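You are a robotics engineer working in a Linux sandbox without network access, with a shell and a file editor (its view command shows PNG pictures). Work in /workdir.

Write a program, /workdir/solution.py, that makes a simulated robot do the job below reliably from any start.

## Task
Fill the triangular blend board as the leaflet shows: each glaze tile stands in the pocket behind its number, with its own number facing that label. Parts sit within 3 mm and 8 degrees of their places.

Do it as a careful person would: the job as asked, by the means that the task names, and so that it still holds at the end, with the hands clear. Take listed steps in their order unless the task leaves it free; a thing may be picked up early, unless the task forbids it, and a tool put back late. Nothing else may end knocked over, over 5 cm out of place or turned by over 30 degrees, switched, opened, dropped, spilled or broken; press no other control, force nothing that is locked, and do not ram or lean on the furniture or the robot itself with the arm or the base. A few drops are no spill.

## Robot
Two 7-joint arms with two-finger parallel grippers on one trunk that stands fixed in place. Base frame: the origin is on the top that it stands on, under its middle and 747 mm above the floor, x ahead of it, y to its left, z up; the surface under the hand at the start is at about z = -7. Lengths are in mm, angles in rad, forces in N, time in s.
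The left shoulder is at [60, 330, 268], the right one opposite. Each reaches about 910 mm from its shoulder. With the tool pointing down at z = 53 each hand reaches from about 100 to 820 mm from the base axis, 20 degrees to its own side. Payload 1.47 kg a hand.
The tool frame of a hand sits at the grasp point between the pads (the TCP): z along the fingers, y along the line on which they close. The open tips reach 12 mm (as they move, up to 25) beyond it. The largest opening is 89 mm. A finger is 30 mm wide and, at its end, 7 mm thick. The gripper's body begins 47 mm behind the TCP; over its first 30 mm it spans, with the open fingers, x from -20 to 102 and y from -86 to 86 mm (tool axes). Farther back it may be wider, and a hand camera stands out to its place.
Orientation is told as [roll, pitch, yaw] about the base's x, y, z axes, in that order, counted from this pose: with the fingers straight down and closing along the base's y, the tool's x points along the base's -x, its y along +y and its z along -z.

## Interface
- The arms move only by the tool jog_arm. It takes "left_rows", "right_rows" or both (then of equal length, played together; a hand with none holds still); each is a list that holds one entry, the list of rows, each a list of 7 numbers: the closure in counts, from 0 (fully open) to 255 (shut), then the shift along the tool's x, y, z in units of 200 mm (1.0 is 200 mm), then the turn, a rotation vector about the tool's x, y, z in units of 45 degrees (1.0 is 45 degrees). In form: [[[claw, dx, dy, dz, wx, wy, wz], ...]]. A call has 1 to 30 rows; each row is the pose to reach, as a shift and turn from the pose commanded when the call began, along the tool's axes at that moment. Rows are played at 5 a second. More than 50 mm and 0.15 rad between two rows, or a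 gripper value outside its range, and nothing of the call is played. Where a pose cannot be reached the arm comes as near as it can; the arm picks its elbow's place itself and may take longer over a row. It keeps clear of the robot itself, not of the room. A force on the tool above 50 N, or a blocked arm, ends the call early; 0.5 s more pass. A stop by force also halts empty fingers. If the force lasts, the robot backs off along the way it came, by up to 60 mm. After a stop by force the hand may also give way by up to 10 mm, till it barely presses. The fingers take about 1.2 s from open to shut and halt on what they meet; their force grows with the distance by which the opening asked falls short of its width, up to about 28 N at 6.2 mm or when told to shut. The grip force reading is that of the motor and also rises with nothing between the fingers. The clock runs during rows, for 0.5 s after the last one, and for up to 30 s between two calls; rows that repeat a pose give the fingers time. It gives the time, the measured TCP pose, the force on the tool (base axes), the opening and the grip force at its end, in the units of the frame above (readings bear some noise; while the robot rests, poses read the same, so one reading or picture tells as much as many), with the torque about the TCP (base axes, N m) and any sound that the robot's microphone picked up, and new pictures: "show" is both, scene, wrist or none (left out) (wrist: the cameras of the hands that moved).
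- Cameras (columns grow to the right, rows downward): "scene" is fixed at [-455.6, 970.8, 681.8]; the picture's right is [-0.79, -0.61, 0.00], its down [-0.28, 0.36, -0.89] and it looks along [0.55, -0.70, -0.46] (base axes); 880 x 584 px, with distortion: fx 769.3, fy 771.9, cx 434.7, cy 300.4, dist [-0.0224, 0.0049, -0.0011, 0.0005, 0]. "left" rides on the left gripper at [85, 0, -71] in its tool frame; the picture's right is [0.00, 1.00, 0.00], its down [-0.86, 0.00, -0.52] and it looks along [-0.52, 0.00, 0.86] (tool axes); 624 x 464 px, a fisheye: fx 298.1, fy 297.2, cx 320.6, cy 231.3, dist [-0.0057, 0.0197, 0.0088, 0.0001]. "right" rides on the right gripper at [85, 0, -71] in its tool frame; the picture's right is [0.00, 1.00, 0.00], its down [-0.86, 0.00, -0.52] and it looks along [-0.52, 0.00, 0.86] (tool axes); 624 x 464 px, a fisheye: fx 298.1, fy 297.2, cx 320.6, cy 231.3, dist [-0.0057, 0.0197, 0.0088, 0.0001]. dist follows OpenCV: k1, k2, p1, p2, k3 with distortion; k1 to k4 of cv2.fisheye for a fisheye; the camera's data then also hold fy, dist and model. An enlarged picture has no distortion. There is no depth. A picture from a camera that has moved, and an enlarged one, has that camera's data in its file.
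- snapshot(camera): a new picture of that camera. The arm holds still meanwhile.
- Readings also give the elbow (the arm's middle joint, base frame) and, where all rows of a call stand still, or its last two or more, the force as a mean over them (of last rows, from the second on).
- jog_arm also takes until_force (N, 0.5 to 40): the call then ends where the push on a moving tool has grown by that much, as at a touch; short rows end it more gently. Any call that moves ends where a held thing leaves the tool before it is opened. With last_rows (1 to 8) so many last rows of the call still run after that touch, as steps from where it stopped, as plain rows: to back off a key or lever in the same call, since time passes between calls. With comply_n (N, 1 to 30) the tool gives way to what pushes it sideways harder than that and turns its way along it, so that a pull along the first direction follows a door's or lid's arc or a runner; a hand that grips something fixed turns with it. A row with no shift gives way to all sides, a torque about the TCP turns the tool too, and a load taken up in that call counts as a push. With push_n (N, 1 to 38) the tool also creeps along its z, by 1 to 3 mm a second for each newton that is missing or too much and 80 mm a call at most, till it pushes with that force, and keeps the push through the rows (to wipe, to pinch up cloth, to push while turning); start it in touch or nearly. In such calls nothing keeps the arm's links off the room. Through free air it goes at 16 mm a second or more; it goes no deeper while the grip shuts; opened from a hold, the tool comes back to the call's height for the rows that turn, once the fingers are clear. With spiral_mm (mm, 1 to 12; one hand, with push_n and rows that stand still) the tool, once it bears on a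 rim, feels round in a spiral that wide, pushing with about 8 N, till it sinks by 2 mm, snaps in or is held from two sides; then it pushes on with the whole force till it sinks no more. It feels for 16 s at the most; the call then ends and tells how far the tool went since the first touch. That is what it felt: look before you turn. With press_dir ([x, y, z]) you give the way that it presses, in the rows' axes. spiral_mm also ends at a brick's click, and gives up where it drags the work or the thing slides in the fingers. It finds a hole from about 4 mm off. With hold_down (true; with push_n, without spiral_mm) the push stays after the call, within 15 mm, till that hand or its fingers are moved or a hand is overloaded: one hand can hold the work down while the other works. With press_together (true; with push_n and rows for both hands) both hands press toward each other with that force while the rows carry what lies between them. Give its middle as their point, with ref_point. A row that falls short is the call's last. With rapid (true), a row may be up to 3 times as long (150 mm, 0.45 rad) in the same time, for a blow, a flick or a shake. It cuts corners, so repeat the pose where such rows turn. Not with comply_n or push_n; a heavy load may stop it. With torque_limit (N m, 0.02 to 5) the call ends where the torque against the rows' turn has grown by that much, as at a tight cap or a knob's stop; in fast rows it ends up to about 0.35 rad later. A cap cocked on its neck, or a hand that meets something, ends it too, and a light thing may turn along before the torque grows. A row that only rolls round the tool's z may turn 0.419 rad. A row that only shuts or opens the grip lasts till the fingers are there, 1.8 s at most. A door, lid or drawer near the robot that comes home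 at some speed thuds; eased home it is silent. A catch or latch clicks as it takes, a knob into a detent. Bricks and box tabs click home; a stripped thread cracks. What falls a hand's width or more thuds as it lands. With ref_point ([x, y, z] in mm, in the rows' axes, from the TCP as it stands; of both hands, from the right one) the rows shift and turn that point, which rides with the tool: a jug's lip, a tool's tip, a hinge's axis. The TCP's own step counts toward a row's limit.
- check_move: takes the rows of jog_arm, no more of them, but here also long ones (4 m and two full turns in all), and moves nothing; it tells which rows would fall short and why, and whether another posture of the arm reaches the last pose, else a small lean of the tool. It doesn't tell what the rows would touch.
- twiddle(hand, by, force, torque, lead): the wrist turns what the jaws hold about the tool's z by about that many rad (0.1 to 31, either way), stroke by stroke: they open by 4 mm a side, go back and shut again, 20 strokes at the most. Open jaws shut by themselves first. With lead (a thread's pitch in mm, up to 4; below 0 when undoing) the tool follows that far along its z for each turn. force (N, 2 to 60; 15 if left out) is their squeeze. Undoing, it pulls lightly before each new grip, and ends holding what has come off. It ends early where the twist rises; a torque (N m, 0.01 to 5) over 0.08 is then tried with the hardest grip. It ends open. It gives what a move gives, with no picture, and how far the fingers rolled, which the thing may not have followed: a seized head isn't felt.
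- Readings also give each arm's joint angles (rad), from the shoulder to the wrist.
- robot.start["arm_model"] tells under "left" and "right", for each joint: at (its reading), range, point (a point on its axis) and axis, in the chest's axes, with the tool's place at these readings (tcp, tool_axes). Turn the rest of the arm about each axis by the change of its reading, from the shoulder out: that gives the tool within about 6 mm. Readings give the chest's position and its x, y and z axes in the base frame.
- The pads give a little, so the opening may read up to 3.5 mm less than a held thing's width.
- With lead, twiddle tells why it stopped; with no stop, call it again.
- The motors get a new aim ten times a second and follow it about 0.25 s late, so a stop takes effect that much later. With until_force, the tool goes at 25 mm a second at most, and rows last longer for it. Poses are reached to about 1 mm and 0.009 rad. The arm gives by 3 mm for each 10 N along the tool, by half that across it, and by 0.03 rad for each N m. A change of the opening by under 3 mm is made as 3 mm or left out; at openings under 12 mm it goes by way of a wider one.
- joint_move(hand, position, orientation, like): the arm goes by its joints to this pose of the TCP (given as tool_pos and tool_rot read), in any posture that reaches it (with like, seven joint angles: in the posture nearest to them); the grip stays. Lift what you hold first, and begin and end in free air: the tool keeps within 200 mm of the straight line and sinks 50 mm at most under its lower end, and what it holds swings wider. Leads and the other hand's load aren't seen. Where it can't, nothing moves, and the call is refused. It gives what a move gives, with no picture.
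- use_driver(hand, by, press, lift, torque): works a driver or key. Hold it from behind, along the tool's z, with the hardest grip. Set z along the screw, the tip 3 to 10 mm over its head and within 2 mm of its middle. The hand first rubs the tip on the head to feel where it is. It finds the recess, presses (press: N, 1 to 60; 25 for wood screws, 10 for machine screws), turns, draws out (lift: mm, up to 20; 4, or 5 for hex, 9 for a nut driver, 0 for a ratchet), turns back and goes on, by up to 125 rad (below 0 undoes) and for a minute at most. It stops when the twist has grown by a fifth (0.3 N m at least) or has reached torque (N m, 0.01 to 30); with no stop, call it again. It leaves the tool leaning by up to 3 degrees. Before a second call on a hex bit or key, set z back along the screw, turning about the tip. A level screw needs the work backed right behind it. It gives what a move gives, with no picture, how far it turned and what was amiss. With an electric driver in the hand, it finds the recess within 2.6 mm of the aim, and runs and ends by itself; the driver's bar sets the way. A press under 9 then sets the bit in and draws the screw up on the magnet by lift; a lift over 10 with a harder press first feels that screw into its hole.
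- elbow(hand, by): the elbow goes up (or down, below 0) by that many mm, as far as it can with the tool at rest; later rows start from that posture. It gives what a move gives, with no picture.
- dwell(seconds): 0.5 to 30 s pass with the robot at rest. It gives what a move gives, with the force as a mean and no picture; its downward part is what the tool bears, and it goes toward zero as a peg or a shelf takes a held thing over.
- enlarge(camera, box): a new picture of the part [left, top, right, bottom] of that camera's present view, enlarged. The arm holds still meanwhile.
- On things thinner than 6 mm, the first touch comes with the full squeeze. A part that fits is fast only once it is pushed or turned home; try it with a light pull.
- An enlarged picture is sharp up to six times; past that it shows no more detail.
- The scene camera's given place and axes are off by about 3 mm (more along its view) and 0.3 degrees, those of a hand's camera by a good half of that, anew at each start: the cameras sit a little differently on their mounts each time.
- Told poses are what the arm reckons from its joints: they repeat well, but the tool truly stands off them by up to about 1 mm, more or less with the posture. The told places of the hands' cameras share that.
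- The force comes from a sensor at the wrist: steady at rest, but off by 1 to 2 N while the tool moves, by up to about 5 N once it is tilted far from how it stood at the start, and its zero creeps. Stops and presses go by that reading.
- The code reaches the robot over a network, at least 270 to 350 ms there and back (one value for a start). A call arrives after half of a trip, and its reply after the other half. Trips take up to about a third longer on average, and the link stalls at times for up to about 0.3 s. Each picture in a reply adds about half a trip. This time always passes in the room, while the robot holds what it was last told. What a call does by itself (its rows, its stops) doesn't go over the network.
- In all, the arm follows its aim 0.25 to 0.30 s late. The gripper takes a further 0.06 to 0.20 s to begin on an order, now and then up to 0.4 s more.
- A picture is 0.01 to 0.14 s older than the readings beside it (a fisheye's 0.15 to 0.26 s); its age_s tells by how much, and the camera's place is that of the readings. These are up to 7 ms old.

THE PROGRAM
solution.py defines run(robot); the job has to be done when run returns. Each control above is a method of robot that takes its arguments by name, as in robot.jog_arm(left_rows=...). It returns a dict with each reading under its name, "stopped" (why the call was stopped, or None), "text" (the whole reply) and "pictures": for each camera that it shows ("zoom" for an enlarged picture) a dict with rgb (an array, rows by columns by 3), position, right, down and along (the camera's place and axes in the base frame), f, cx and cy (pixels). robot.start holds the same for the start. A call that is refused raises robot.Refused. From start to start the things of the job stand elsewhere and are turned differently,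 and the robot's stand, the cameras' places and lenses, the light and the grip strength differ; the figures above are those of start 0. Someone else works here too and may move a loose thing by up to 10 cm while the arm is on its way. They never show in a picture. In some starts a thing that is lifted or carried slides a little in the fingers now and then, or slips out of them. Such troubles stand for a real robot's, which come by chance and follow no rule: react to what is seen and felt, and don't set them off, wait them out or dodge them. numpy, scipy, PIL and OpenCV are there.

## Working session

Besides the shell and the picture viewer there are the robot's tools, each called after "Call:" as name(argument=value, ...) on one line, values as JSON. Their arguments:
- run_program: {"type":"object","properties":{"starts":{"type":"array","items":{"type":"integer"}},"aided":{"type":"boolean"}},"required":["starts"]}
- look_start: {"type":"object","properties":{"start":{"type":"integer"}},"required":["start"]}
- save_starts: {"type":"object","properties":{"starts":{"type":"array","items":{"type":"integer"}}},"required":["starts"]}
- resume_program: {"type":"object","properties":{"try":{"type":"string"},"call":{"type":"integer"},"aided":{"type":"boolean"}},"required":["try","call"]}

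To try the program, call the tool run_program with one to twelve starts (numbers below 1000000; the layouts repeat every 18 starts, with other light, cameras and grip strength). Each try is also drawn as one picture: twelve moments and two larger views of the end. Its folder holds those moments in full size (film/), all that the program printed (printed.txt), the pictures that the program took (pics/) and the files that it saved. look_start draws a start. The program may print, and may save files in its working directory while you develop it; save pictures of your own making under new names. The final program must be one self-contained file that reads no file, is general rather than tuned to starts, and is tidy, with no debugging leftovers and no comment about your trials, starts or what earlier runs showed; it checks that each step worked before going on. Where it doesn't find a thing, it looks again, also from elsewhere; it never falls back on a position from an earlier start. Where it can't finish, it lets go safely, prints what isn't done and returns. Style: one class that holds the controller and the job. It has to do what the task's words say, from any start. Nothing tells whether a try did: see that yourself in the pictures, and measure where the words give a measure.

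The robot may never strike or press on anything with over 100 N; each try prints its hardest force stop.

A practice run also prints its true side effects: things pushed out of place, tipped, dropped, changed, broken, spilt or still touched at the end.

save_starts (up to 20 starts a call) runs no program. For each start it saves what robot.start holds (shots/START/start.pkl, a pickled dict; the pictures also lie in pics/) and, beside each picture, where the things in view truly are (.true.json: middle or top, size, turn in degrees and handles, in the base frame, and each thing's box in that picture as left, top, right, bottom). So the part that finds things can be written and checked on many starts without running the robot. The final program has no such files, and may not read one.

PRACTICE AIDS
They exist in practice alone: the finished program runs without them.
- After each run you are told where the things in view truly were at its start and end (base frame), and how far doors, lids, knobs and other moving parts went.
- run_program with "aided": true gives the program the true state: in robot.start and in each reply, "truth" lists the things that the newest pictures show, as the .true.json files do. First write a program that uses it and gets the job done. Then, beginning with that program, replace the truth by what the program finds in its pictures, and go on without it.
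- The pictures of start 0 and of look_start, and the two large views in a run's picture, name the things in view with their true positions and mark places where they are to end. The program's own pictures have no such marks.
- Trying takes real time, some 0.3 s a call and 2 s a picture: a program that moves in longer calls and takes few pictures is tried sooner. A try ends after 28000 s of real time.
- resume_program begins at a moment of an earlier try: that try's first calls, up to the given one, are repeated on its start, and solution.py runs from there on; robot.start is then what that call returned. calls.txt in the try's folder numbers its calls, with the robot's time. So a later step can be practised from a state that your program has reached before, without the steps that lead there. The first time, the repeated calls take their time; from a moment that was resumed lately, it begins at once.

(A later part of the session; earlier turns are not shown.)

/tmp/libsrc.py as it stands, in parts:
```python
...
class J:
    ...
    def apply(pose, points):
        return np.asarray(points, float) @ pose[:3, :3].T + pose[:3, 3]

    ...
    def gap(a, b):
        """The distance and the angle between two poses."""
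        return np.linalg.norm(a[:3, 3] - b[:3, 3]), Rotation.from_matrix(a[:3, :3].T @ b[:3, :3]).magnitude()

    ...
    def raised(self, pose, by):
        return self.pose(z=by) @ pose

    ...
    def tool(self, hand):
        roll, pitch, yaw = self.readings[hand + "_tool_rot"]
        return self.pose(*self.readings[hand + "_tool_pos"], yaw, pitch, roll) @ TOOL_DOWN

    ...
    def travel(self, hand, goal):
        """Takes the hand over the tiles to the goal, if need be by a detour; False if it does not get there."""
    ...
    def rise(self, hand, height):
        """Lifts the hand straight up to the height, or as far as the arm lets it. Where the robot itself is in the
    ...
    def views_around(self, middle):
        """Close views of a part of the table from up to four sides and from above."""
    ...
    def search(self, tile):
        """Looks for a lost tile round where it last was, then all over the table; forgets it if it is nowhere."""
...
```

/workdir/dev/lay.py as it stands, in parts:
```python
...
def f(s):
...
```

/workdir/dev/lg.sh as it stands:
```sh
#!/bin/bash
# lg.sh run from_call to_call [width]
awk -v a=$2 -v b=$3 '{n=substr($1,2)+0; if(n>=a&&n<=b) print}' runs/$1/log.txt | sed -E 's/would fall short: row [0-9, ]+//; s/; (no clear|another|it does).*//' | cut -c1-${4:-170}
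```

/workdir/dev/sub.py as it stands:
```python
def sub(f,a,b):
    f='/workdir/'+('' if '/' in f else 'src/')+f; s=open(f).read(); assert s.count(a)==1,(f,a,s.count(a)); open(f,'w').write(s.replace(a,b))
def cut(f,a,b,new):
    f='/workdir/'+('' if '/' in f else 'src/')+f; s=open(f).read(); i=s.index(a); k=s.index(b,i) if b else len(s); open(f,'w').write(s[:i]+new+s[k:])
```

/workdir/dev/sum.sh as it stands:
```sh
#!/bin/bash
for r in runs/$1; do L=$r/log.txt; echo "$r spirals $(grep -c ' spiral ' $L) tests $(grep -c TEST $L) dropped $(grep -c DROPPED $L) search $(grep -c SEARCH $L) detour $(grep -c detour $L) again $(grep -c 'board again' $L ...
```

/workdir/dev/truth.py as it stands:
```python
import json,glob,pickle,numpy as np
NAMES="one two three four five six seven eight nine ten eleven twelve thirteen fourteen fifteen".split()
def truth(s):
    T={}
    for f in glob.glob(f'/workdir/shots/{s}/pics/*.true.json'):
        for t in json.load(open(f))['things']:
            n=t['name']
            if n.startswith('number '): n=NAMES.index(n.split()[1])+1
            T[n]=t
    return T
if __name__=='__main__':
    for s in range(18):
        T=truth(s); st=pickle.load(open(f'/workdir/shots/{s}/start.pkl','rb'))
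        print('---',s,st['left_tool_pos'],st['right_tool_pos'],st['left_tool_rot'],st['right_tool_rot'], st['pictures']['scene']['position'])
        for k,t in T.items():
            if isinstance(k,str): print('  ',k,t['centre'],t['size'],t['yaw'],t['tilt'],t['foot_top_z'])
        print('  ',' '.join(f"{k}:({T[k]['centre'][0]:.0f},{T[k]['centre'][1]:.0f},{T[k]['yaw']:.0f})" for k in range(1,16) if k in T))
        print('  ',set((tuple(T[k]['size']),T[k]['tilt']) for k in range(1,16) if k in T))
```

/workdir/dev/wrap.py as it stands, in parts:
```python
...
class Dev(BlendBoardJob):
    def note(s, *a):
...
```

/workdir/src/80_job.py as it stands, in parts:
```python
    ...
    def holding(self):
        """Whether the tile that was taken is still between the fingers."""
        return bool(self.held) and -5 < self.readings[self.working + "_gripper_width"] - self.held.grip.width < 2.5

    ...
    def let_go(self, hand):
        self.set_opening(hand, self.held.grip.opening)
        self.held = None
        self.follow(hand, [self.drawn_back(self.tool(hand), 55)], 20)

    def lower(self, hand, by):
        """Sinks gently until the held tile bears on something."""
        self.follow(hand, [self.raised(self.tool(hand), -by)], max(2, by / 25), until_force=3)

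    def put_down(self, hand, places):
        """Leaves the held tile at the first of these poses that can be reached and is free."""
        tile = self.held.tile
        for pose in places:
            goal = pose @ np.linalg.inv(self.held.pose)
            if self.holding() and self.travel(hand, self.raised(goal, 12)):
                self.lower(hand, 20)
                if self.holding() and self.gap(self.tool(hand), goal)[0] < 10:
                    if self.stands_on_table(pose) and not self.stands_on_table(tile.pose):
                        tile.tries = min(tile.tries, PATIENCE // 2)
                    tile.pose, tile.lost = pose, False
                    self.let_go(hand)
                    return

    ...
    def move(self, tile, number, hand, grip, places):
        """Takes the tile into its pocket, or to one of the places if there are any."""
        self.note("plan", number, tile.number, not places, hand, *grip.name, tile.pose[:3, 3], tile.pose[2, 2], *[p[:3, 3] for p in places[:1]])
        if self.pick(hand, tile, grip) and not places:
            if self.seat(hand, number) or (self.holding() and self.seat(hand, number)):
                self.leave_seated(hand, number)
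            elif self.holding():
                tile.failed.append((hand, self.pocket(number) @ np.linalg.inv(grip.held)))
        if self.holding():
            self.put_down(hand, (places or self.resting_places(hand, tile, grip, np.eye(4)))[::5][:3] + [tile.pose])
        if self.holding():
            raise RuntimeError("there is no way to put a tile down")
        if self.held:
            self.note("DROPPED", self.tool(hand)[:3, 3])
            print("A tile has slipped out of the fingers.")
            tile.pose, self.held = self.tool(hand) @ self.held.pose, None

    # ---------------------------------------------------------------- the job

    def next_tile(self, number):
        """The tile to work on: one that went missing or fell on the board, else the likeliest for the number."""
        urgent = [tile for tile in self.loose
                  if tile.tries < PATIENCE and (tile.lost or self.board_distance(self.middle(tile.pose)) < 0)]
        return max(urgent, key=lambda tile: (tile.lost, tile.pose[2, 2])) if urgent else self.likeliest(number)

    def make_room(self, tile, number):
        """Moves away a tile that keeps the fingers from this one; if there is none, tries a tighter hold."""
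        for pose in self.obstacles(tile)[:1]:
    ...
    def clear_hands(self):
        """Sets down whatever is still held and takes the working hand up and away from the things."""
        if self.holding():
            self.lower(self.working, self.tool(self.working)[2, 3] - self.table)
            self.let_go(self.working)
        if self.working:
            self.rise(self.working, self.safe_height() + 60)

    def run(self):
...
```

Call:
run_program(starts=[1,7,15,3,5,9,11,17], aided=true)

```text
start 1: the program ran to its end; ended at 1047 s after 577 calls; force stops 0; side effects: none; picture: runs/027_start1/film.png
truly, at the start (base frame, mm): number one tile middle [432.0, 444.0, 27.0], turned -93.0 degrees; number three tile middle [513.0, 394.0, 27.0], turned -72.0 degrees; number four tile middle [129.0, 59.0, 28.0], turned -83.0 degrees; number five tile middle [444.0, 564.0, 28.0], turned 51.0 degrees; number six tile middle [336.0, -14.0, 28.0], turned -89.0 degrees; number seven tile middle [174.0, 462.0, 27.0], turned -140.0 degrees; number eight tile middle [528.0, 481.0, 27.0], turned -104.0 degrees; number nine tile middle [375.0, 502.0, 27.0], turned -92.0 degrees; number ten tile middle [356.0, -87.0, 27.0], turned -100.0 degrees; number eleven tile middle [408.0, -32.0, 28.0], turned -69.0 degrees; number twelve tile middle [221.0, 600.0, 27.0], turned -59.0 degrees; number thirteen tile middle [517.0, 550.0, 27.0], turned -117.0 degrees; number fourteen tile middle [280.0, -76.0, 28.0], turned -48.0 degrees; number fifteen tile middle [268.0, 9.0, 28.0], turned -89.0 degrees; leaflet middle [637.0, 102.0, 121.0], turned -94.0 degrees; blend board middle [391.0, 221.0, 12.0], turned -96.0 degrees
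truly, at the end (base frame, mm): number one tile middle [498.0, 210.0, 50.0], turned -96.0 degrees; number two tile middle [450.0, 245.0, 50.0], turned -96.0 degrees; number three tile middle [444.0, 185.0, 50.0], turned -96.0 degrees; number four tile middle [401.0, 280.0, 50.0], turned -95.0 degrees; number five tile middle [394.0, 222.0, 50.0], turned -96.0 degrees; number six tile middle [389.0, 161.0, 50.0], turned -96.0 degrees; number seven tile middle [352.0, 316.0, 50.0], turned -96.0 degrees; number eight tile middle [345.0, 256.0, 50.0], turned -96.0 degrees; number nine tile middle [340.0, 197.0, 50.0], turned -96.0 degrees; number ten tile middle [333.0, 138.0, 50.0], turned -96.0 degrees; number eleven tile middle [303.0, 351.0, 51.0], turned -96.0 degrees; number twelve tile middle [297.0, 291.0, 50.0], turned -96.0 degrees; number thirteen tile middle [290.0, 232.0, 50.0], turned -96.0 degrees; number fourteen tile middle [285.0, 172.0, 50.0], turned -96.0 degrees; number fifteen tile middle [278.0, 114.0, 51.0], turned -96.0 degrees; blend board middle [391.0, 221.0, 12.0], turned -96.0 degrees
A tile has slipped out of the fingers.
A tile has slipped out of the fingers.
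All tiles are in their pockets.

start 7: the program ran to its end; ended at 1418 s after 709 calls; force stops 0; side effects: none; picture: runs/027_start7/film.png
truly, at the start (base frame, mm): number one tile middle [389.0, 332.0, 28.0], turned -111.0 degrees; number two tile middle [266.0, -277.0, 28.0], turned 178.0 degrees; number three tile middle [510.0, 268.0, 28.0], turned -83.0 degrees; number four tile middle [104.0, -73.0, 28.0], turned -78.0 degrees; number five tile middle [203.0, 375.0, 28.0], turned -90.0 degrees; number six tile middle [385.0, -108.0, 28.0], turned -93.0 degrees; number seven tile middle [270.0, 360.0, 28.0], turned -62.0 degrees; number eight tile middle [481.0, 355.0, 28.0], turned -94.0 degrees; number nine tile middle [343.0, 387.0, 27.0], turned -30.0 degrees; number ten tile middle [314.0, -218.0, 27.0], turned -100.0 degrees; number eleven tile middle [404.0, -195.0, 28.0], turned -71.0 degrees; number twelve tile middle [174.0, 498.0, 28.0], turned -97.0 degrees; number thirteen tile middle [269.0, 468.0, 28.0], turned -108.0 degrees; number fourteen tile middle [115.0, -152.0, 28.0], turned -79.0 degrees; number fifteen tile middle [309.0, -150.0, 28.0], turned -117.0 degrees; blend board middle [362.0, 88.0, 12.0], turned -96.0 degrees
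truly, at the end (base frame, mm): number one tile middle [471.0, 77.0, 51.0], turned -96.0 degrees; number two tile middle [420.0, 113.0, 51.0], turned -96.0 degrees; number three tile middle [414.0, 53.0, 51.0], turned -96.0 degrees; number four tile middle [371.0, 149.0, 51.0], turned -96.0 degrees; number five tile middle [364.0, 89.0, 51.0], turned -96.0 degrees; number six tile middle [358.0, 28.0, 51.0], turned -96.0 degrees; number seven tile middle [320.0, 185.0, 51.0], turned -96.0 degrees; number eight tile middle [315.0, 124.0, 51.0], turned -96.0 degrees; number nine tile middle [308.0, 64.0, 50.0], turned -96.0 degrees; number ten tile middle [301.0, 4.0, 50.0], turned -96.0 degrees; number eleven tile middle [270.0, 221.0, 51.0], turned -96.0 degrees; number twelve tile middle [264.0, 161.0, 51.0], turned -96.0 degrees; number thirteen tile middle [258.0, 100.0, 51.0], turned -96.0 degrees; number fourteen tile middle [251.0, 39.0, 51.0], turned -96.0 degrees; number fifteen tile middle [245.0, -21.0, 51.0], turned -96.0 degrees; blend board middle [360.0, 89.0, 12.0], turned -96.0 degrees
A tile has slipped out of the fingers.
A tile has slipped out of the fingers.
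A tile has slipped out of the fingers.
A tile has slipped out of the fingers.
All tiles are in their pockets.

start 15: the program ran to its end; ended at 1257 s after 670 calls; force stops 0; side effects: none; picture: runs/027_start15/film.png
truly, at the start (base frame, mm): number one tile middle [374.0, 235.0, 27.0], turned -79.0 degrees; number two tile middle [325.0, -327.0, 26.0], turned -162.0 degrees; number three tile middle [324.0, 220.0, 27.0], turned -57.0 degrees; number four tile middle [203.0, -231.0, 27.0], turned -66.0 degrees; number five tile middle [179.0, 284.0, 27.0], turned 79.0 degrees; number six tile middle [476.0, -172.0, 27.0], turned -74.0 degrees; number seven tile middle [181.0, 151.0, 27.0], turned -2.0 degrees; number eight tile middle [491.0, 269.0, 26.0], turned -88.0 degrees; number nine tile middle [249.0, 298.0, 26.0], turned -93.0 degrees; number ten tile middle [428.0, -317.0, 26.0], turned -88.0 degrees; number eleven tile middle [486.0, -237.0, 27.0], turned -77.0 degrees; number twelve tile middle [175.0, 418.0, 27.0], turned -49.0 degrees; number thirteen tile middle [300.0, 371.0, 27.0], turned -92.0 degrees; number fourteen tile middle [202.0, -319.0, 27.0], turned -65.0 degrees; number fifteen tile middle [416.0, -213.0, 27.0], turned -46.0 degrees; blend board middle [391.0, 13.0, 11.0], turned -84.0 degrees
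truly, at the end (base frame, mm): number one tile middle [499.0, 26.0, 50.0], turned -84.0 degrees; number two tile middle [443.0, 50.0, 49.0], turned -84.0 degrees; number three tile middle [449.0, -9.0, 50.0], turned -86.0 degrees; number four tile middle [386.0, 75.0, 50.0], turned -84.0 degrees; number five tile middle [393.0, 14.0, 50.0], turned -84.0 degrees; number six tile middle [399.0, -45.0, 50.0], turned -84.0 degrees; number seven tile middle [331.0, 99.0, 50.0], turned -84.0 degrees; number eight tile middle [336.0, 40.0, 49.0], turned -84.0 degrees; number nine tile middle [343.0, -20.0, 49.0], turned -84.0 degrees; number ten tile middle [350.0, -81.0, 49.0], turned -84.0 degrees; number eleven tile middle [275.0, 124.0, 50.0], turned -84.0 degrees; number twelve tile middle [281.0, 64.0, 50.0], turned -84.0 degrees; number thirteen tile middle [287.0, 3.0, 50.0], turned -84.0 degrees; number fourteen tile middle [294.0, -57.0, 50.0], turned -84.0 degrees; number fifteen tile middle [299.0, -117.0, 50.0], turned -84.0 degrees; blend board middle [389.0, 14.0, 11.0], turned -84.0 degrees
A tile has slipped out of the fingers.
A tile has slipped out of the fingers.
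A tile has slipped out of the fingers.
All tiles are in their pockets.

start 3: the program ran to its end; ended at 1416 s after 761 calls; force stops 0; side effects: none; picture: runs/027_start3/film.png
truly, at the start (base frame, mm): number one tile middle [385.0, 306.0, 22.0], turned -77.0 degrees; number two tile middle [350.0, -300.0, 21.0], turned -103.0 degrees; number three tile middle [320.0, 279.0, 22.0], turned -94.0 degrees; number four tile middle [161.0, -178.0, 22.0], turned -71.0 degrees; number five tile middle [165.0, 410.0, 22.0], turned 139.0 degrees; number six tile middle [410.0, -133.0, 22.0], turned -82.0 degrees; number seven tile middle [135.0, 239.0, 22.0], turned -69.0 degrees; number eight tile middle [445.0, 329.0, 21.0], turned -101.0 degrees; number nine tile middle [300.0, 360.0, 21.0], turned -91.0 degrees; number ten tile middle [477.0, -179.0, 21.0], turned -98.0 degrees; number eleven tile middle [430.0, -200.0, 22.0], turned -107.0 degrees; number thirteen tile middle [456.0, 442.0, 22.0], turned -102.0 degrees; number fourteen tile middle [212.0, -289.0, 22.0], turned -42.0 degrees; number fifteen tile middle [338.0, -152.0, 22.0], turned -112.0 degrees; leaflet middle [640.0, -12.0, 122.0], turned -87.0 degrees; blend board middle [366.0, 66.0, 6.0], turned -89.0 degrees
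truly, at the end (base frame, mm): number one tile middle [475.0, 69.0, 45.0], turned -88.0 degrees; number two tile middle [421.0, 99.0, 45.0], turned -89.0 degrees; number three tile middle [423.0, 38.0, 45.0], turned -88.0 degrees; number four tile middle [367.0, 128.0, 45.0], turned -88.0 degrees; number five tile middle [369.0, 67.0, 45.0], turned -88.0 degrees; number six tile middle [371.0, 6.0, 45.0], turned -89.0 degrees; number seven tile middle [313.0, 157.0, 45.0], turned -88.0 degrees; number eight tile middle [314.0, 96.0, 45.0], turned -88.0 degrees; number nine tile middle [316.0, 35.0, 44.0], turned -88.0 degrees; number ten tile middle [317.0, -26.0, 44.0], turned -88.0 degrees; number eleven tile middle [258.0, 186.0, 45.0], turned -89.0 degrees; number twelve tile middle [260.0, 125.0, 45.0], turned -88.0 degrees; number thirteen tile middle [261.0, 65.0, 45.0], turned -88.0 degrees; number fourteen tile middle [263.0, 3.0, 45.0], turned -89.0 degrees; number fifteen tile middle [265.0, -58.0, 45.0], turned -88.0 degrees; blend board middle [365.0, 67.0, 6.0], turned -88.0 degrees
A tile has slipped out of the fingers.
A tile has slipped out of the fingers.
A tile has slipped out of the fingers.
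A tile has slipped out of the fingers.
All tiles are in their pockets.

start 5: the program ran to its end; ended at 555 s after 274 calls; force stops 0; side effects: none; picture: runs/027_start5/film.png
truly, at the start (base frame, mm): number one tile middle [276.0, 281.0, 29.0], turned 19.0 degrees; number two tile middle [186.0, -259.0, 29.0], turned 75.0 degrees; number three tile middle [354.0, 265.0, 29.0], turned -68.0 degrees; number four tile middle [108.0, -135.0, 29.0], turned -52.0 degrees; number five tile middle [319.0, 416.0, 30.0], turned -86.0 degrees; number six tile middle [397.0, -156.0, 30.0], turned -80.0 degrees; number seven tile middle [184.0, 283.0, 29.0], turned -90.0 degrees; number eight tile middle [433.0, 362.0, 29.0], turned 12.0 degrees; number nine tile middle [368.0, 333.0, 29.0], turned -92.0 degrees; number ten tile middle [317.0, -236.0, 29.0], turned -47.0 degrees; number eleven tile middle [522.0, -175.0, 30.0], turned -86.0 degrees; number twelve tile middle [150.0, 403.0, 29.0], turned -123.0 degrees; number thirteen tile middle [213.0, 429.0, 29.0], turned -116.0 degrees; number fourteen tile middle [252.0, -175.0, 29.0], turned 39.0 degrees; number fifteen tile middle [342.0, -150.0, 30.0], turned -105.0 degrees; leaflet middle [619.0, 139.0, 125.0], turned -91.0 degrees
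truly, at the end (base frame, mm): number one tile middle [452.0, 68.0, 51.0], turned -86.0 degrees; number two tile middle [185.0, -262.0, 29.0], turned 75.0 degrees; number three tile middle [354.0, 265.0, 29.0], turned -68.0 degrees; number four tile middle [108.0, -135.0, 29.0], turned -52.0 degrees; number five tile middle [319.0, 416.0, 30.0], turned -86.0 degrees; number six tile middle [397.0, -156.0, 30.0], turned -80.0 degrees; number seven tile middle [184.0, 283.0, 29.0], turned -90.0 degrees; number eight tile middle [433.0, 362.0, 29.0], turned 12.0 degrees; number nine tile middle [368.0, 333.0, 29.0], turned -92.0 degrees; number ten tile middle [317.0, -236.0, 29.0], turned -47.0 degrees; number eleven tile middle [522.0, -175.0, 30.0], turned -86.0 degrees; number twelve tile middle [150.0, 403.0, 29.0], turned -123.0 degrees; number thirteen tile middle [213.0, 429.0, 29.0], turned -116.0 degrees; number fourteen tile middle [252.0, -175.0, 29.0], turned 39.0 degrees; number fifteen tile middle [342.0, -150.0, 30.0], turned -105.0 degrees; blend board middle [346.0, 62.0, 14.0], turned -86.0 degrees
A tile has slipped out of the fingers.
A tile has slipped out of the fingers.
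A tile has slipped out of the fingers.
Stopped early: there is no way to put a tile down
Not done: tiles [2, 3, 4, 5, 6, 7, 8, 9, 10, 11, 12, 13, 14, 15] are not in their pockets.

start 9: the program ran to its end; ended at 1251 s after 666 calls; force stops 0; side effects: none; picture: runs/027_start9/film.png
truly, at the start (base frame, mm): number one tile middle [343.0, 280.0, 26.0], turned -99.0 degrees; number two tile middle [432.0, -308.0, 26.0], turned 176.0 degrees; number three tile middle [448.0, 261.0, 26.0], turned -84.0 degrees; number four tile middle [279.0, -175.0, 26.0], turned -104.0 degrees; number five tile middle [164.0, 366.0, 27.0], turned -72.0 degrees; number six tile middle [486.0, -109.0, 27.0], turned -84.0 degrees; number seven tile middle [119.0, 222.0, 26.0], turned -108.0 degrees; number eight tile middle [480.0, 325.0, 26.0], turned -52.0 degrees; number nine tile middle [241.0, 374.0, 26.0], turned -113.0 degrees; number ten tile middle [497.0, -232.0, 26.0], turned -122.0 degrees; number eleven tile middle [463.0, -162.0, 27.0], turned 168.0 degrees; number twelve tile middle [228.0, 423.0, 26.0], turned -83.0 degrees; number thirteen tile middle [245.0, 310.0, 26.0], turned -54.0 degrees; number fourteen tile middle [410.0, -198.0, 26.0], turned -99.0 degrees; number fifteen tile middle [378.0, -141.0, 27.0], turned -44.0 degrees; blend board middle [382.0, 68.0, 12.0], turned -84.0 degrees
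truly, at the end (base frame, mm): number one tile middle [482.0, 80.0, 47.0], turned -84.0 degrees; number two tile middle [431.0, 103.0, 47.0], turned -84.0 degrees; number three tile middle [436.0, 48.0, 47.0], turned -84.0 degrees; number four tile middle [379.0, 125.0, 47.0], turned -84.0 degrees; number five tile middle [385.0, 71.0, 47.0], turned -84.0 degrees; number six tile middle [390.0, 15.0, 47.0], turned -84.0 degrees; number seven tile middle [329.0, 147.0, 47.0], turned -84.0 degrees; number eight tile middle [335.0, 93.0, 47.0], turned -84.0 degrees; number nine tile middle [340.0, 38.0, 47.0], turned -84.0 degrees; number ten tile middle [345.0, -17.0, 47.0], turned -84.0 degrees; number eleven tile middle [278.0, 170.0, 48.0], turned -84.0 degrees; number twelve tile middle [283.0, 115.0, 47.0], turned -84.0 degrees; number thirteen tile middle [289.0, 61.0, 47.0], turned -84.0 degrees; number fourteen tile middle [295.0, 6.0, 47.0], turned -84.0 degrees; number fifteen tile middle [301.0, -49.0, 48.0], turned -84.0 degrees; blend board middle [382.0, 70.0, 12.0], turned -84.0 degrees
A tile has slipped out of the fingers.
A tile has slipped out of the fingers.
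A tile has slipped out of the fingers.
All tiles are in their pockets.

start 11: the program ran to its end; ended at 1435 s after 766 calls; force stops 0; side effects: none; picture: runs/027_start11/film.png
truly, at the start (base frame, mm): number one tile middle [318.0, 266.0, 20.0], turned -96.0 degrees; number two tile middle [179.0, -292.0, 20.0], turned -77.0 degrees; number three tile middle [378.0, 287.0, 20.0], turned -74.0 degrees; number four tile middle [213.0, -171.0, 21.0], turned -67.0 degrees; number five tile middle [193.0, 386.0, 21.0], turned -107.0 degrees; number six tile middle [391.0, -169.0, 21.0], turned -53.0 degrees; number seven tile middle [176.0, 227.0, 20.0], turned -84.0 degrees; number eight tile middle [501.0, 315.0, 20.0], turned -75.0 degrees; number nine tile middle [350.0, 340.0, 20.0], turned -134.0 degrees; number ten tile middle [344.0, -238.0, 20.0], turned -122.0 degrees; number eleven tile middle [463.0, -247.0, 21.0], turned -80.0 degrees; number twelve tile middle [139.0, 426.0, 20.0], turned -89.0 degrees; number thirteen tile middle [259.0, 290.0, 20.0], turned -89.0 degrees; number fourteen tile middle [292.0, -169.0, 21.0], turned 90.0 degrees; number fifteen tile middle [341.0, -181.0, 21.0], turned -87.0 degrees; blend board middle [378.0, 51.0, 5.0], turned -88.0 degrees
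truly, at the end (base frame, mm): number one tile middle [482.0, 54.0, 42.0], turned -89.0 degrees; number two tile middle [432.0, 81.0, 42.0], turned -89.0 degrees; number three tile middle [432.0, 23.0, 42.0], turned -89.0 degrees; number four tile middle [380.0, 110.0, 43.0], turned -89.0 degrees; number five tile middle [381.0, 51.0, 43.0], turned -88.0 degrees; number six tile middle [383.0, -6.0, 43.0], turned -89.0 degrees; number seven tile middle [328.0, 137.0, 42.0], turned -88.0 degrees; number eight tile middle [330.0, 79.0, 42.0], turned -89.0 degrees; number nine tile middle [331.0, 21.0, 42.0], turned -89.0 degrees; number ten tile middle [332.0, -37.0, 42.0], turned -88.0 degrees; number eleven tile middle [277.0, 165.0, 43.0], turned -89.0 degrees; number twelve tile middle [278.0, 108.0, 42.0], turned -89.0 degrees; number thirteen tile middle [280.0, 50.0, 42.0], turned -89.0 degrees; number fourteen tile middle [281.0, -9.0, 43.0], turned -89.0 degrees; number fifteen tile middle [282.0, -66.0, 43.0], turned -88.0 degrees; blend board middle [378.0, 52.0, 5.0], turned -89.0 degrees
A tile has slipped out of the fingers.
A tile has slipped out of the fingers.
A tile has slipped out of the fingers.
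A tile has slipped out of the fingers.
All tiles are in their pockets.

start 17: the program ran to its end; ended at 1346 s after 706 calls; force stops 0; side effects: none; picture: runs/027_start17/film.png
truly, at the start (base frame, mm): number one tile middle [350.0, 225.0, 23.0], turned -127.0 degrees; number two tile middle [365.0, -369.0, 22.0], turned -120.0 degrees; number three tile middle [413.0, 164.0, 23.0], turned -74.0 degrees; number four tile middle [179.0, -276.0, 23.0], turned -83.0 degrees; number five tile middle [173.0, 297.0, 23.0], turned -92.0 degrees; number six tile middle [480.0, -222.0, 23.0], turned -78.0 degrees; number seven tile middle [212.0, 203.0, 23.0], turned -81.0 degrees; number eight tile middle [462.0, 263.0, 22.0], turned -63.0 degrees; number nine tile middle [400.0, 282.0, 22.0], turned -92.0 degrees; number ten tile middle [329.0, -307.0, 22.0], turned -80.0 degrees; number eleven tile middle [414.0, -287.0, 23.0], turned -105.0 degrees; number twelve tile middle [308.0, 398.0, 23.0], turned -68.0 degrees; number thirteen tile middle [308.0, 332.0, 23.0], turned -83.0 degrees; number fourteen tile middle [284.0, -339.0, 23.0], turned -92.0 degrees; number fifteen tile middle [265.0, -251.0, 23.0], turned -116.0 degrees; blend board middle [363.0, -32.0, 7.0], turned -90.0 degrees
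truly, at the end (base frame, mm): number one tile middle [472.0, -29.0, 45.0], turned -89.0 degrees; number two tile middle [419.0, 0.0, 45.0], turned -89.0 degrees; number three tile middle [419.0, -60.0, 45.0], turned -89.0 degrees; number four tile middle [365.0, 30.0, 46.0], turned -89.0 degrees; number five tile middle [366.0, -31.0, 46.0], turned -89.0 degrees; number six tile middle [366.0, -91.0, 46.0], turned -89.0 degrees; number seven tile middle [312.0, 59.0, 45.0], turned -90.0 degrees; number eight tile middle [313.0, -1.0, 45.0], turned -89.0 degrees; number nine tile middle [313.0, -61.0, 45.0], turned -89.0 degrees; number ten tile middle [315.0, -122.0, 45.0], turned -89.0 degrees; number eleven tile middle [258.0, 89.0, 46.0], turned -89.0 degrees; number twelve tile middle [259.0, 28.0, 45.0], turned -89.0 degrees; number thirteen tile middle [260.0, -32.0, 45.0], turned -89.0 degrees; number fourteen tile middle [261.0, -92.0, 46.0], turned -90.0 degrees; number fifteen tile middle [261.0, -151.0, 46.0], turned -89.0 degrees; blend board middle [362.0, -30.0, 7.0], turned -89.0 degrees
A tile has slipped out of the fingers.
A tile has slipped out of the fingers.
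A tile has slipped out of the fingers.
All tiles are in their pockets.
```

```bash
cd /workdir && dev/sum.sh '027_*' 6; dev/lg.sh 027_start5 100 280 230 | grep -v '  view'
```

```text
runs/027_start1 spirals 6 tests 2 dropped 2 search 2 detour 0 again 0 cal 8 14 15 0.81 minread 0.74 minaim 0.78 minver 0.86 cpu 47.77 seated 15 BAD {}
runs/027_start11 spirals 1 tests 4 dropped 4 search 4 detour 3 again 0 cal 8 14 15 0.86 minread 0.81 minaim 0.66 minver 0.84 cpu 124.29 seated 15 BAD {}
[412 t770] read 1.0 8 [0.98 0.86] not it
[565 t1064] read 0.97 12 [0.99 0.85] not it
runs/027_start15 spirals 4 tests 3 dropped 3 search 3 detour 2 again 0 cal 8 14 15 0.85 minread 0.79 minaim 0.78 minver 0.88 cpu 112.05 seated 15 BAD {}
runs/027_start17 spirals 1 tests 3 dropped 3 search 3 detour 1 again 0 cal 8 14 15 0.8 minread 0.85 minaim 0.88 minver 0.88 cpu 67.77 seated 15 BAD {}
[176 t357] REFUSED joint_move it found no way there; nothing moved
[294 t610] ROOM None [307.32 397.28  -4.93]
runs/027_start3 spirals 4 tests 4 dropped 4 search 4 detour 0 again 0 cal 8 14 15 0.78 minread 0.79 minaim 0.72 minver 0.87 cpu 142.55 seated 15 BAD {}
[479 t881] stray [] TRUE [('t12', [101.0, 419.0, 22.0], 0)]
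[610 t1120] REFUSED joint_move it found no way there; nothing moved
runs/027_start5 spirals 0 tests 2 dropped 3 search 3 detour 2 again 0 cal 8 14 15 0.85 minread 0.95 minaim 1.0 minver 0.89 cpu 110.89 seated 1 BAD {2: [338.2, -236.7, -22.1, 161, 0], 3: [-231.0, -32.5, -22.1, 18, 0], 4: [238.1, -254.7, -22.1, 34, 0], 5: [-355.0, -5.8, -21.1, 0, 0], 6: [162.8, 32.2, -21.1, 6, 0], 7: [-144.5, -98.5, -22.1, -4, 0], 8: [-264.1, 155.4, -22.1, 98, 0], 9: [-297.9, 88.5, -22.1, -6, 0], 10: [208.0, -2.1, -22.1, 39, 0], 11: [365.1, 257.9, -21.1, 0, 0], 12: [-295.6, -72.9, -22.1, -37, 0], 13: [-375.4, -8.2, -22.1, -30, 0], 14: [171.7, -11.5, -22.1, 125, 0], 15: [94.8, 80.0, -21.1, -19, 0]}
[98 t192] STOP jog_arm stopped in row 3 (left hand): the held thing left the tool; the commanded pose is now the measured one [276
[122 t263] STOP jog_arm stopped in row 4 (left hand): the held thing left the tool; the commanded pose is now the measured one [28
runs/027_start7 spirals 2 tests 2 dropped 4 search 4 detour 1 again 0 cal 8 13 15 0.84 minread 0.77 minaim 0.78 minver 0.88 cpu 145.42 seated 15 BAD {}
[360 t708] STOP jog_arm stopped in row 3 (left hand): the held thing left the tool; the commanded pose is now the measured one [48
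[626 t1219] STOP jog_arm stopped in row 1 (right hand): the held thing left the tool; the commanded pose is now the measured one [
runs/027_start9 spirals 4 tests 2 dropped 3 search 3 detour 4 again 0 cal 8 14 15 0.8 minread 0.81 minaim 0.87 minver 0.87 cpu 61.53 seated 15 BAD {}
[97 t192] STOP jog_arm stopped in row 1 (left hand): the held thing left the tool; the commanded pose is now the measured one [343
[114 t220] stray [([291.0, 359.0, 9.0], 0.9), ([291.0, 359.0, 9.0], 0.92), ([291.0, 359.0, 9.0], 0.92), ([290.0, 359.0, 9.0], 0.81), ([291.0, 359.0, 9.0], 0.9), ([290.0, 360.0, 6.0], 0.79), ([290.0, 360.0, 7.0], 0.79)] TRUE [('t1'
[114 t220] plan 1 None False left 1 -1 0.0 [292.15 329.74  13.14] -0.13 [123.32 -44.83  13.45]
[120 t263] grasp 30.7 31.07 [-0.2, 0.3, 0.8] [-0.14  1.14 -0.1 ]
[122 t263] STOP jog_arm stopped in row 4 (left hand): the held thing left the tool; the commanded pose is now the measured one [289.5, 372.6, 152.8]
[122 t265] DROPPED [289.5 372.6 152.8]
[122 t265] SEARCH [291.6  328.84 139.18]
[138 t291] stray [([234.0, 381.0, 15.0], 0.99), ([234.0, 381.0, 15.0], 0.99)] TRUE [('t1', [235.0, 381.0, 16.0], 91)]
[138 t291] plan 1 None False left 0 -1 -0.45 [250.92 356.09  16.75] -0.04 [423.32 -51.52  15.95]
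[145 t315] grasp 12.0 12.33 [-0.1, 0.0, 0.4] [ 0.16  0.6  -0.08]
[152 t329] plan 1 None False right 0 1 -0.6 [423.32 -51.52  15.95] 0.0 [150.   -58.41  -0.08]
[164 t355] grasp 12.0 12.33 [0.5, 0.6, 1.2] [ 2.96 -0.17  4.26]
[183 t406] read 1.0 1 [0.97 0.62] 
[183 t406] plan 1 1 True left 0 -1 0.0 [149.02 -57.19  -0.08] 1.0
[187 t412] pregrasp 0.87 [-0.58 -0.6  -0.01]
[190 t419] grasp 12.0 12.33 [-0.5, -0.1, 0.3] [-0.2  -0.63  0.18]
[193 t421] SOUND ['heard: thud']
[194 t424] TESTDROP
[194 t424] DROPPED [100.3 -39.2 147.4]
[194 t424] SEARCH [100.26 -39.42  95.11]
[204 t442] stray [([100.0, -40.0, 30.0], 1.14), ([100.0, -40.0, 30.0], 1.13)] TRUE [('t1', [100.0, -40.0, 29.0], 0)]
[207 t451] read 0.99 1 [0.98 0.63] 
[207 t451] plan 1 1 True left 0 -1 0.0 [100.21 -39.68  -0.08] 1.0
[211 t455] pregrasp 0.92 [-0.12 -0.28 -0.  ]
[214 t461] grasp 12.0 12.33 [-0.4, -0.3, 0.4] [-0.2  -0.25  0.28]
[220 t468] aim 1.0 [-0.13 -0.13  0.07] TRUE [0.4 0.1 0. ] 0
[222 t471] aim 1.0 [-0.13 -0.19  0.42] TRUE [ 0.2 -0.5  0.5] 0
[224 t475] down [-0.41  0.16  0.57]
[227 t479] verify 0.89 [ 0.05 -0.38  0.  ] TRUE [1.4, 0.3, -0.1, 0, 0]
[231 t487] read 0.97 None [0.22 0.16] 
[235 t498] read 0.95 2 [0.98 0.75] 
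[235 t498] plan 2 2 True left 0 -1 0.0 [ 185.77 -260.29   -0.08] 1.0
[240 t504] pregrasp 0.95 [-0.13 -0.84 -0.03]
[243 t511] grasp 12.0 12.33 [0.0, -0.2, 0.2] [-0.51 -0.26  0.01]
[247 t515] TESTDROP
[248 t515] SHORT left hand (row 1: the arm would meet the other arm; short by 38.0 mm and 0.0 rad
[249 t515] SHORT left hand (row 1: the arm would meet the other arm; short by 39.0 mm and 0.0 rad
[250 t515] SHORT left hand (row 1: the arm would meet the other arm; short by 37.0 mm and 0.0 rad
[250 t515] detour left [150.03 -58.06  64.03]
[251 t515] SHORT left hand (row 1: the arm would meet the other arm; short by 35.0 mm and 0.0 rad
[252 t515] SHORT left hand (row 1: the arm would meet the other arm; short by 34.0 mm and 0.0 rad
[253 t515] SHORT left hand (row 1: the arm would meet the other arm; short by 28.0 mm and 0.0 rad
[255 t520] detour left [150.03 -58.06  64.03]
[272 t553] SHORT left hand (row 3: the arm would meet the other arm; short by 5.0 mm and 0.0 rad
[274 t555] END cpu 110.89 seated 1 BAD {2: [338.2, -236.7, -22.1, 161, 0], 3: [-231.0, -32.5, -22.1, 18, 0], 4: [238.1, -254.7, -22.1, 34, 0], 5: [-355.0, -5.8, -21.1, 0, 0], 6: [162.8, 32.2, -21.1, 6, 0], 7: [-144.5, -98.5, -22.1
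```

```bash
cd /workdir && sed -n '241,276p' runs/027_start5/calls.txt | cut -c1-330; ls runs/027_start5 runs/027_start5/film
```

```text
241 506.3 s jog_arm
242 509.0 s jog_arm
243 510.7 s jog_arm
244 511.1 s check_move
245 512.3 s jog_arm
246 513.8 s jog_arm
247 515.4 s jog_arm
248 516.1 s check_move
249 516.4 s check_move
250 516.8 s check_move
251 517.1 s check_move
252 517.5 s check_move
253 517.8 s check_move
254 518.2 s check_move
255 519.6 s jog_arm
256 520.0 s check_move
257 522.1 s jog_arm
258 526.2 s joint_move
259 526.6 s check_move
260 529.5 s jog_arm
261 529.8 s check_move
262 534.5 s jog_arm
263 534.8 s check_move
264 539.5 s jog_arm
265 540.6 s jog_arm
266 541.0 s check_move
267 547.1 s jog_arm
268 548.7 s jog_arm
269 550.0 s jog_arm
270 551.5 s jog_arm
271 553.0 s jog_arm
272 553.4 s check_move
273 553.7 s check_move
274 555.0 s jog_arm
runs/027_start5:
calls.txt
data.pkl
film
film.png
log.txt
pics
printed.txt
solution.py
v

runs/027_start5/film:
00_0s.png
01_27s.png
02_49s.png
03_77s.png
04_103s.png
05_129s.png
06_178s.png
07_212s.png
08_305s.png
09_384s.png
10_455s.png
11_555s.png
```

View /workdir/runs/027_start5/film.png

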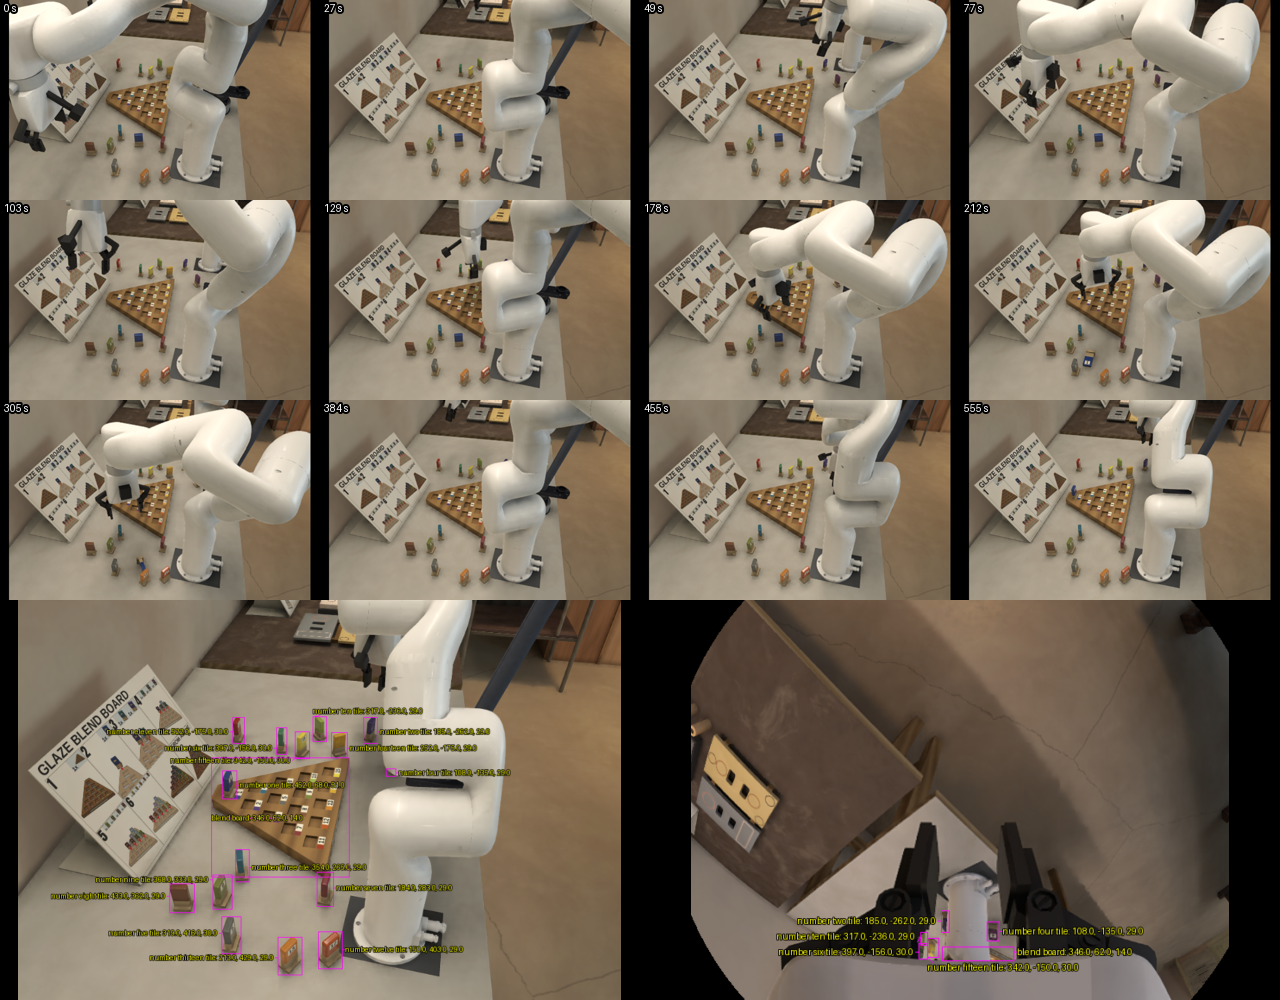

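```bash
cd /workdir && grep -h -E '\] aim ' runs/0[12]*/log.txt | python3 -c "
import sys,re,numpy as np
Z=[]
for l in sys.stdin:
    m=re.search(r'aim \S+ \[([^\]]*)\]',l)
    if m:
        v=m.group(1).split()
        if len(v)==3: Z.append([float(x) for x in v])
Z=np.array(Z); print(len(Z)); print(np.sort(Z[:,2])[:60].round(1)); print(np.sort(Z[:,2])[-10:].round(1))
"
```

```text
1852
[-8.4 -7.2 -5.9 -5.5 -5.3 -5.  -4.9 -4.8 -4.8 -4.7 -4.6 -4.6 -4.5 -4.4
 -4.4 -4.3 -4.3 -4.2 -4.2 -4.2 -4.1 -4.1 -4.1 -4.1 -4.1 -4.  -4.  -4.
 -4.  -4.  -3.9 -3.9 -3.8 -3.8 -3.8 -3.8 -3.8 -3.8 -3.8 -3.7 -3.7 -3.7
 -3.7 -3.7 -3.7 -3.6 -3.6 -3.6 -3.6 -3.6 -3.6 -3.6 -3.5 -3.5 -3.5 -3.5
 -3.5 -3.4 -3.4 -3.4]
[2.3 2.3 2.3 2.4 2.4 2.4 2.6 2.7 2.9 3.6]
```

```bash
cd /workdir/dev && python3 - <<'E'
from sub import *
sub('80_job.py','''self.travel(hand, self.raised(goal, 12)):
                self.lower(hand, 20)
                if self.holding() and self.gap(self.tool(hand), goal)[0] < 10:''','''self.travel(hand, self.raised(goal, 18)):
                self.lower(hand, 26)
                if self.holding() and self.gap(self.tool(hand), goal)[0] < 14:''')
sub('80_job.py','''        if self.holding():
            raise RuntimeError("there is no way to put a tile down")
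        if self.held:
            self.note("DROPPED", self.tool(hand)[:3, 3])
            print("A tile has slipped out of the fingers.")
            tile.pose, self.held = self.tool(hand) @ self.held.pose, None
''','''        if self.held:
            tile.pose = self.tool(hand) @ self.held.pose
            self.empty_hand()

    def empty_hand(self):
        """Sets the tile that was taken down right below the hand, unless it is gone already."""
        if self.holding():
            self.note("SET DOWN HERE")
            self.lower(self.working, self.tool(self.working)[2, 3] - self.table)
            self.let_go(self.working)
        elif self.held:
            self.note("DROPPED", self.tool(self.working)[:3, 3])
            print("A tile has slipped out of the fingers.")
            self.held = None
''')
sub('80_job.py','''        if self.holding():
            self.lower(self.working, self.tool(self.working)[2, 3] - self.table)
            self.let_go(self.working)
        if self.working:
            self.rise(''','''        if self.working:
            self.empty_hand()
            self.rise(''')
E
cd ..; dev/lg.sh 027_start17 165 180 200 | grep -v '  view';  dev/lg.sh 027_start17 285 320 200 | grep -v '  view'; dev/lg.sh 027_start3 455 530 200 | grep -v '  view'
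```

```text
[166 t340] down [-0.35  0.32  0.52]
[169 t343] verify 0.89 [-0.25 -0.21  0.  ] TRUE [0.9, -0.0, -0.3, 0, 0]
[176 t357] REFUSED joint_move it found no way there; nothing moved
[180 t368] read 0.93 4 [0.98 0.7 ] 
[180 t368] plan 4 4 True right 0 -1 0.6 [ 178.5  -276.47   -4.78] 1.0
[294 t610] stray [([156.0, 362.0, 11.0], 0.98), ([156.0, 362.0, 11.0], 0.97)] TRUE [('t5', [156.0, 363.0, 8.0], 91)]
[294 t610] ROOM None [307.32 397.28  -4.93]
[294 t610] plan 5 None False left 0 -1 0.0 [307.32 397.28  -4.93] 1.0 [150.   -50.05  -4.78]
[299 t628] pregrasp 0.94 [-1.21  0.29  0.01]
[302 t635] grasp 12.4 12.74 [-0.3, 0.3, 0.0] [-0.46 -0.65  0.86]
[309 t648] plan 5 None False left 7 -1 -0.6 [160.38 332.86  12.37] -0.04 [435.77 165.32  11.79]
[315 t661] grasp 62.4 60.07 [-0.8, 0.7, 0.2] [ 0.81 -0.63 -0.22]
[316 t661] SHORT left hand (row 1: the arm would meet the robot's body; short by 21.0 mm and 0.0 rad
[317 t661] SHORT left hand (row 1: the arm would meet the robot's body; short by 28.0 mm and 0.0 rad
[318 t661] SHORT left hand (row 1: the arm would meet the robot's body; short by 28.0 mm and 0.0 rad
[463 t857] read 0.95 12 [0.98 0.85] 
[463 t857] plan 12 12 False left 0 1 -0.6 [101.74 419.65  -7.62] 1.0 [150.   -52.73  -7.62]
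[467 t866] SHORT left hand (row 4: the arm would meet the robot's body; short by 4.0 mm and 0.0 rad
[467 t866] plan 12 12 False left 2 1 -0.6 [101.74 419.65  -7.62] 1.0 [150.   -52.73  -7.62]
[472 t870] pregrasp 0.93 [ 0.22  1.16 -0.05]
[475 t877] grasp 12.8 12.92 [-0.9, -0.3, 0.8] [ 0.55 -0.3  -0.34]
[478 t878] SOUND ['heard: thud']
[479 t881] TESTDROP
[479 t881] DROPPED [112.  424.3 150.2]
[479 t881] SEARCH [102.6  419.03  87.45]
[479 t881] stray [] TRUE [('t12', [101.0, 419.0, 22.0], 0)]
```

```bash
cd /workdir; grep -n -A32 'SEARCH \[102.6' runs/027_start3/log.txt | cut -c1-220
```

```text
217:[479 t881] SEARCH [102.6  419.03  87.45]
218-[479 t881] stray [] TRUE [('t12', [101.0, 419.0, 22.0], 0)]
219-[482 t887]   view 91 survey left
220-[485 t890]   view 92 survey left
221-[488 t893]   view 93 survey left
222-[491 t896]   view 94 survey left
223-[494 t899]   view 95 survey left
224-[497 t902]   view 96 survey left
225-[504 t916]   view 97 survey right
226-[507 t919]   view 98 survey right
227-[510 t922]   view 99 survey right
228-[513 t925]   view 100 survey right
229-[516 t928]   view 101 survey right
230-[519 t931]   view 102 survey right
231-[526 t956]   view 103 views_around left
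232-[529 t960]   view 104 views_around left
233-[532 t964]   view 105 views_around left
234-[535 t970]   view 106 views_around left
235-[539 t982]   view 107 views_around left
236-[539 t982] stray [([156.0, 450.0, 8.0], 1.08), ([156.0, 450.0, 8.0], 1.07)] TRUE [('t12', [155.0, 449.0, 7.0], 91)]
237-[539 t982] plan 12 None False left 0 1 -0.6 [128.92 436.22   9.26] -0.03 [150.   -52.73  -7.62]
238-[546 t1005] grasp 12.4 12.92 [-1.0, 0.1, 0.6] [ 0.14 -0.45 -0.16]
239-[557 t1029]   view 108 inspect left
240-[557 t1029] read 1.0 12 [0.97 0.85] 
241-[557 t1029] plan 12 12 True left 0 -1 0.0 [149.06 -50.54  -7.62] 1.0
242-[562 t1036]   view 109 pick left
243-[562 t1036] pregrasp 0.92 [ 0.12 -0.4  -0.02]
244-[565 t1042] grasp 12.4 12.92 [-0.1, 0.1, 0.0] [-0.    0.28 -0.69]
245-[571 t1049]   view 110 aim left
246-[571 t1049] aim 0.94 [ 0.11 -0.08  0.42] TRUE [ 0.4  0.2 -1.3] 0
247-[573 t1051]   view 111 aim left
248-[573 t1051] aim 1.0 [-0.11  0.03  0.39] TRUE [ 0.4 -0.3 -1.9] 1
249-[575 t1056] down [-0.09 -0.29  0.66]
```

```bash
cd /workdir/dev && cat > t_va.py <<'E'
from lay import *
def one(p):
    j,T=f(3); j.note=lambda *a:None; j.working='left'; j.use=lambda h:None; j.travel=lambda h,p:True; j.close_view=lambda h,p:h[0]
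    return ''.join(j.views_around(np.array(p))).ljust(5,'.')
with Pool(2) as P:
  for c,R in (((60,330),(85,100,120,150)),((60,-330),(85,100,120)),((0,0),(75,95,120))):
    for r in R: print(c,r,*P.map(one,[(c[0]+r*np.cos(b),c[1]+r*np.sin(b)) for b in np.linspace(-2,2,11)]))
  j,T=f(3)
  for d in (10,30,60): print('leaflet',d,*P.map(one,[j.apply(j.board,(x,136.5*j.scale+30-d,0))[:2] for x in np.linspace(-300,300,11)]))
E
time python3 t_va.py
```

```text
(60, 330) 85 ..... ..... ..... llll. ..... ..... ..... llll. ..... ..... .....
(60, 330) 100 ..... lllll llll. llll. ..... lllll ..... llll. lllll llll. .....
(60, 330) 120 llll. lllll lllll llll. lllll lllll lllll llll. lllll lllll llll.
(60, 330) 150 lllll lllll lllll llll. lllll lllll lllll llll. lllll lllll llll.
(60, -330) 85 ..... ..... ..... rrrr. ..... ..... ..... lllr. ..... ..... .....
(60, -330) 100 ..... rrrrr rrrrr rrrr. ..... rrrrr ..... llll. llll. lllr. .....
(60, -330) 120 rrrr. rrrrr rrrrr rrrr. rrrrr rrrrr llll. llll. lllll llll. llll.
(0, 0) 75 ..... ..... ..... ..... ..... ..... ..... ..... ..... ..... .....
(0, 0) 95 lllll lllll lllll ..... ll... ..... ll... ..... lllll lllll lllll
(0, 0) 120 lllll lllll lllll lllll llll. ..... llll. lllll lllll lllll lllll
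leaflet 10 lllll lllll lllll lllll lllll lllll lllll lllll rrrrr rrrrr rrrrr
leaflet 30 lllll lllll lllll lllll lllll lllll lllll lllll rrrrr rrrrr rrrrr
leaflet 60 lllll lllll lllll lllll lllll lllll lllll lllll rrrrr rrrrr rrrrr
real	0m11.360s
user	0m16.465s
sys	0m2.948s
```

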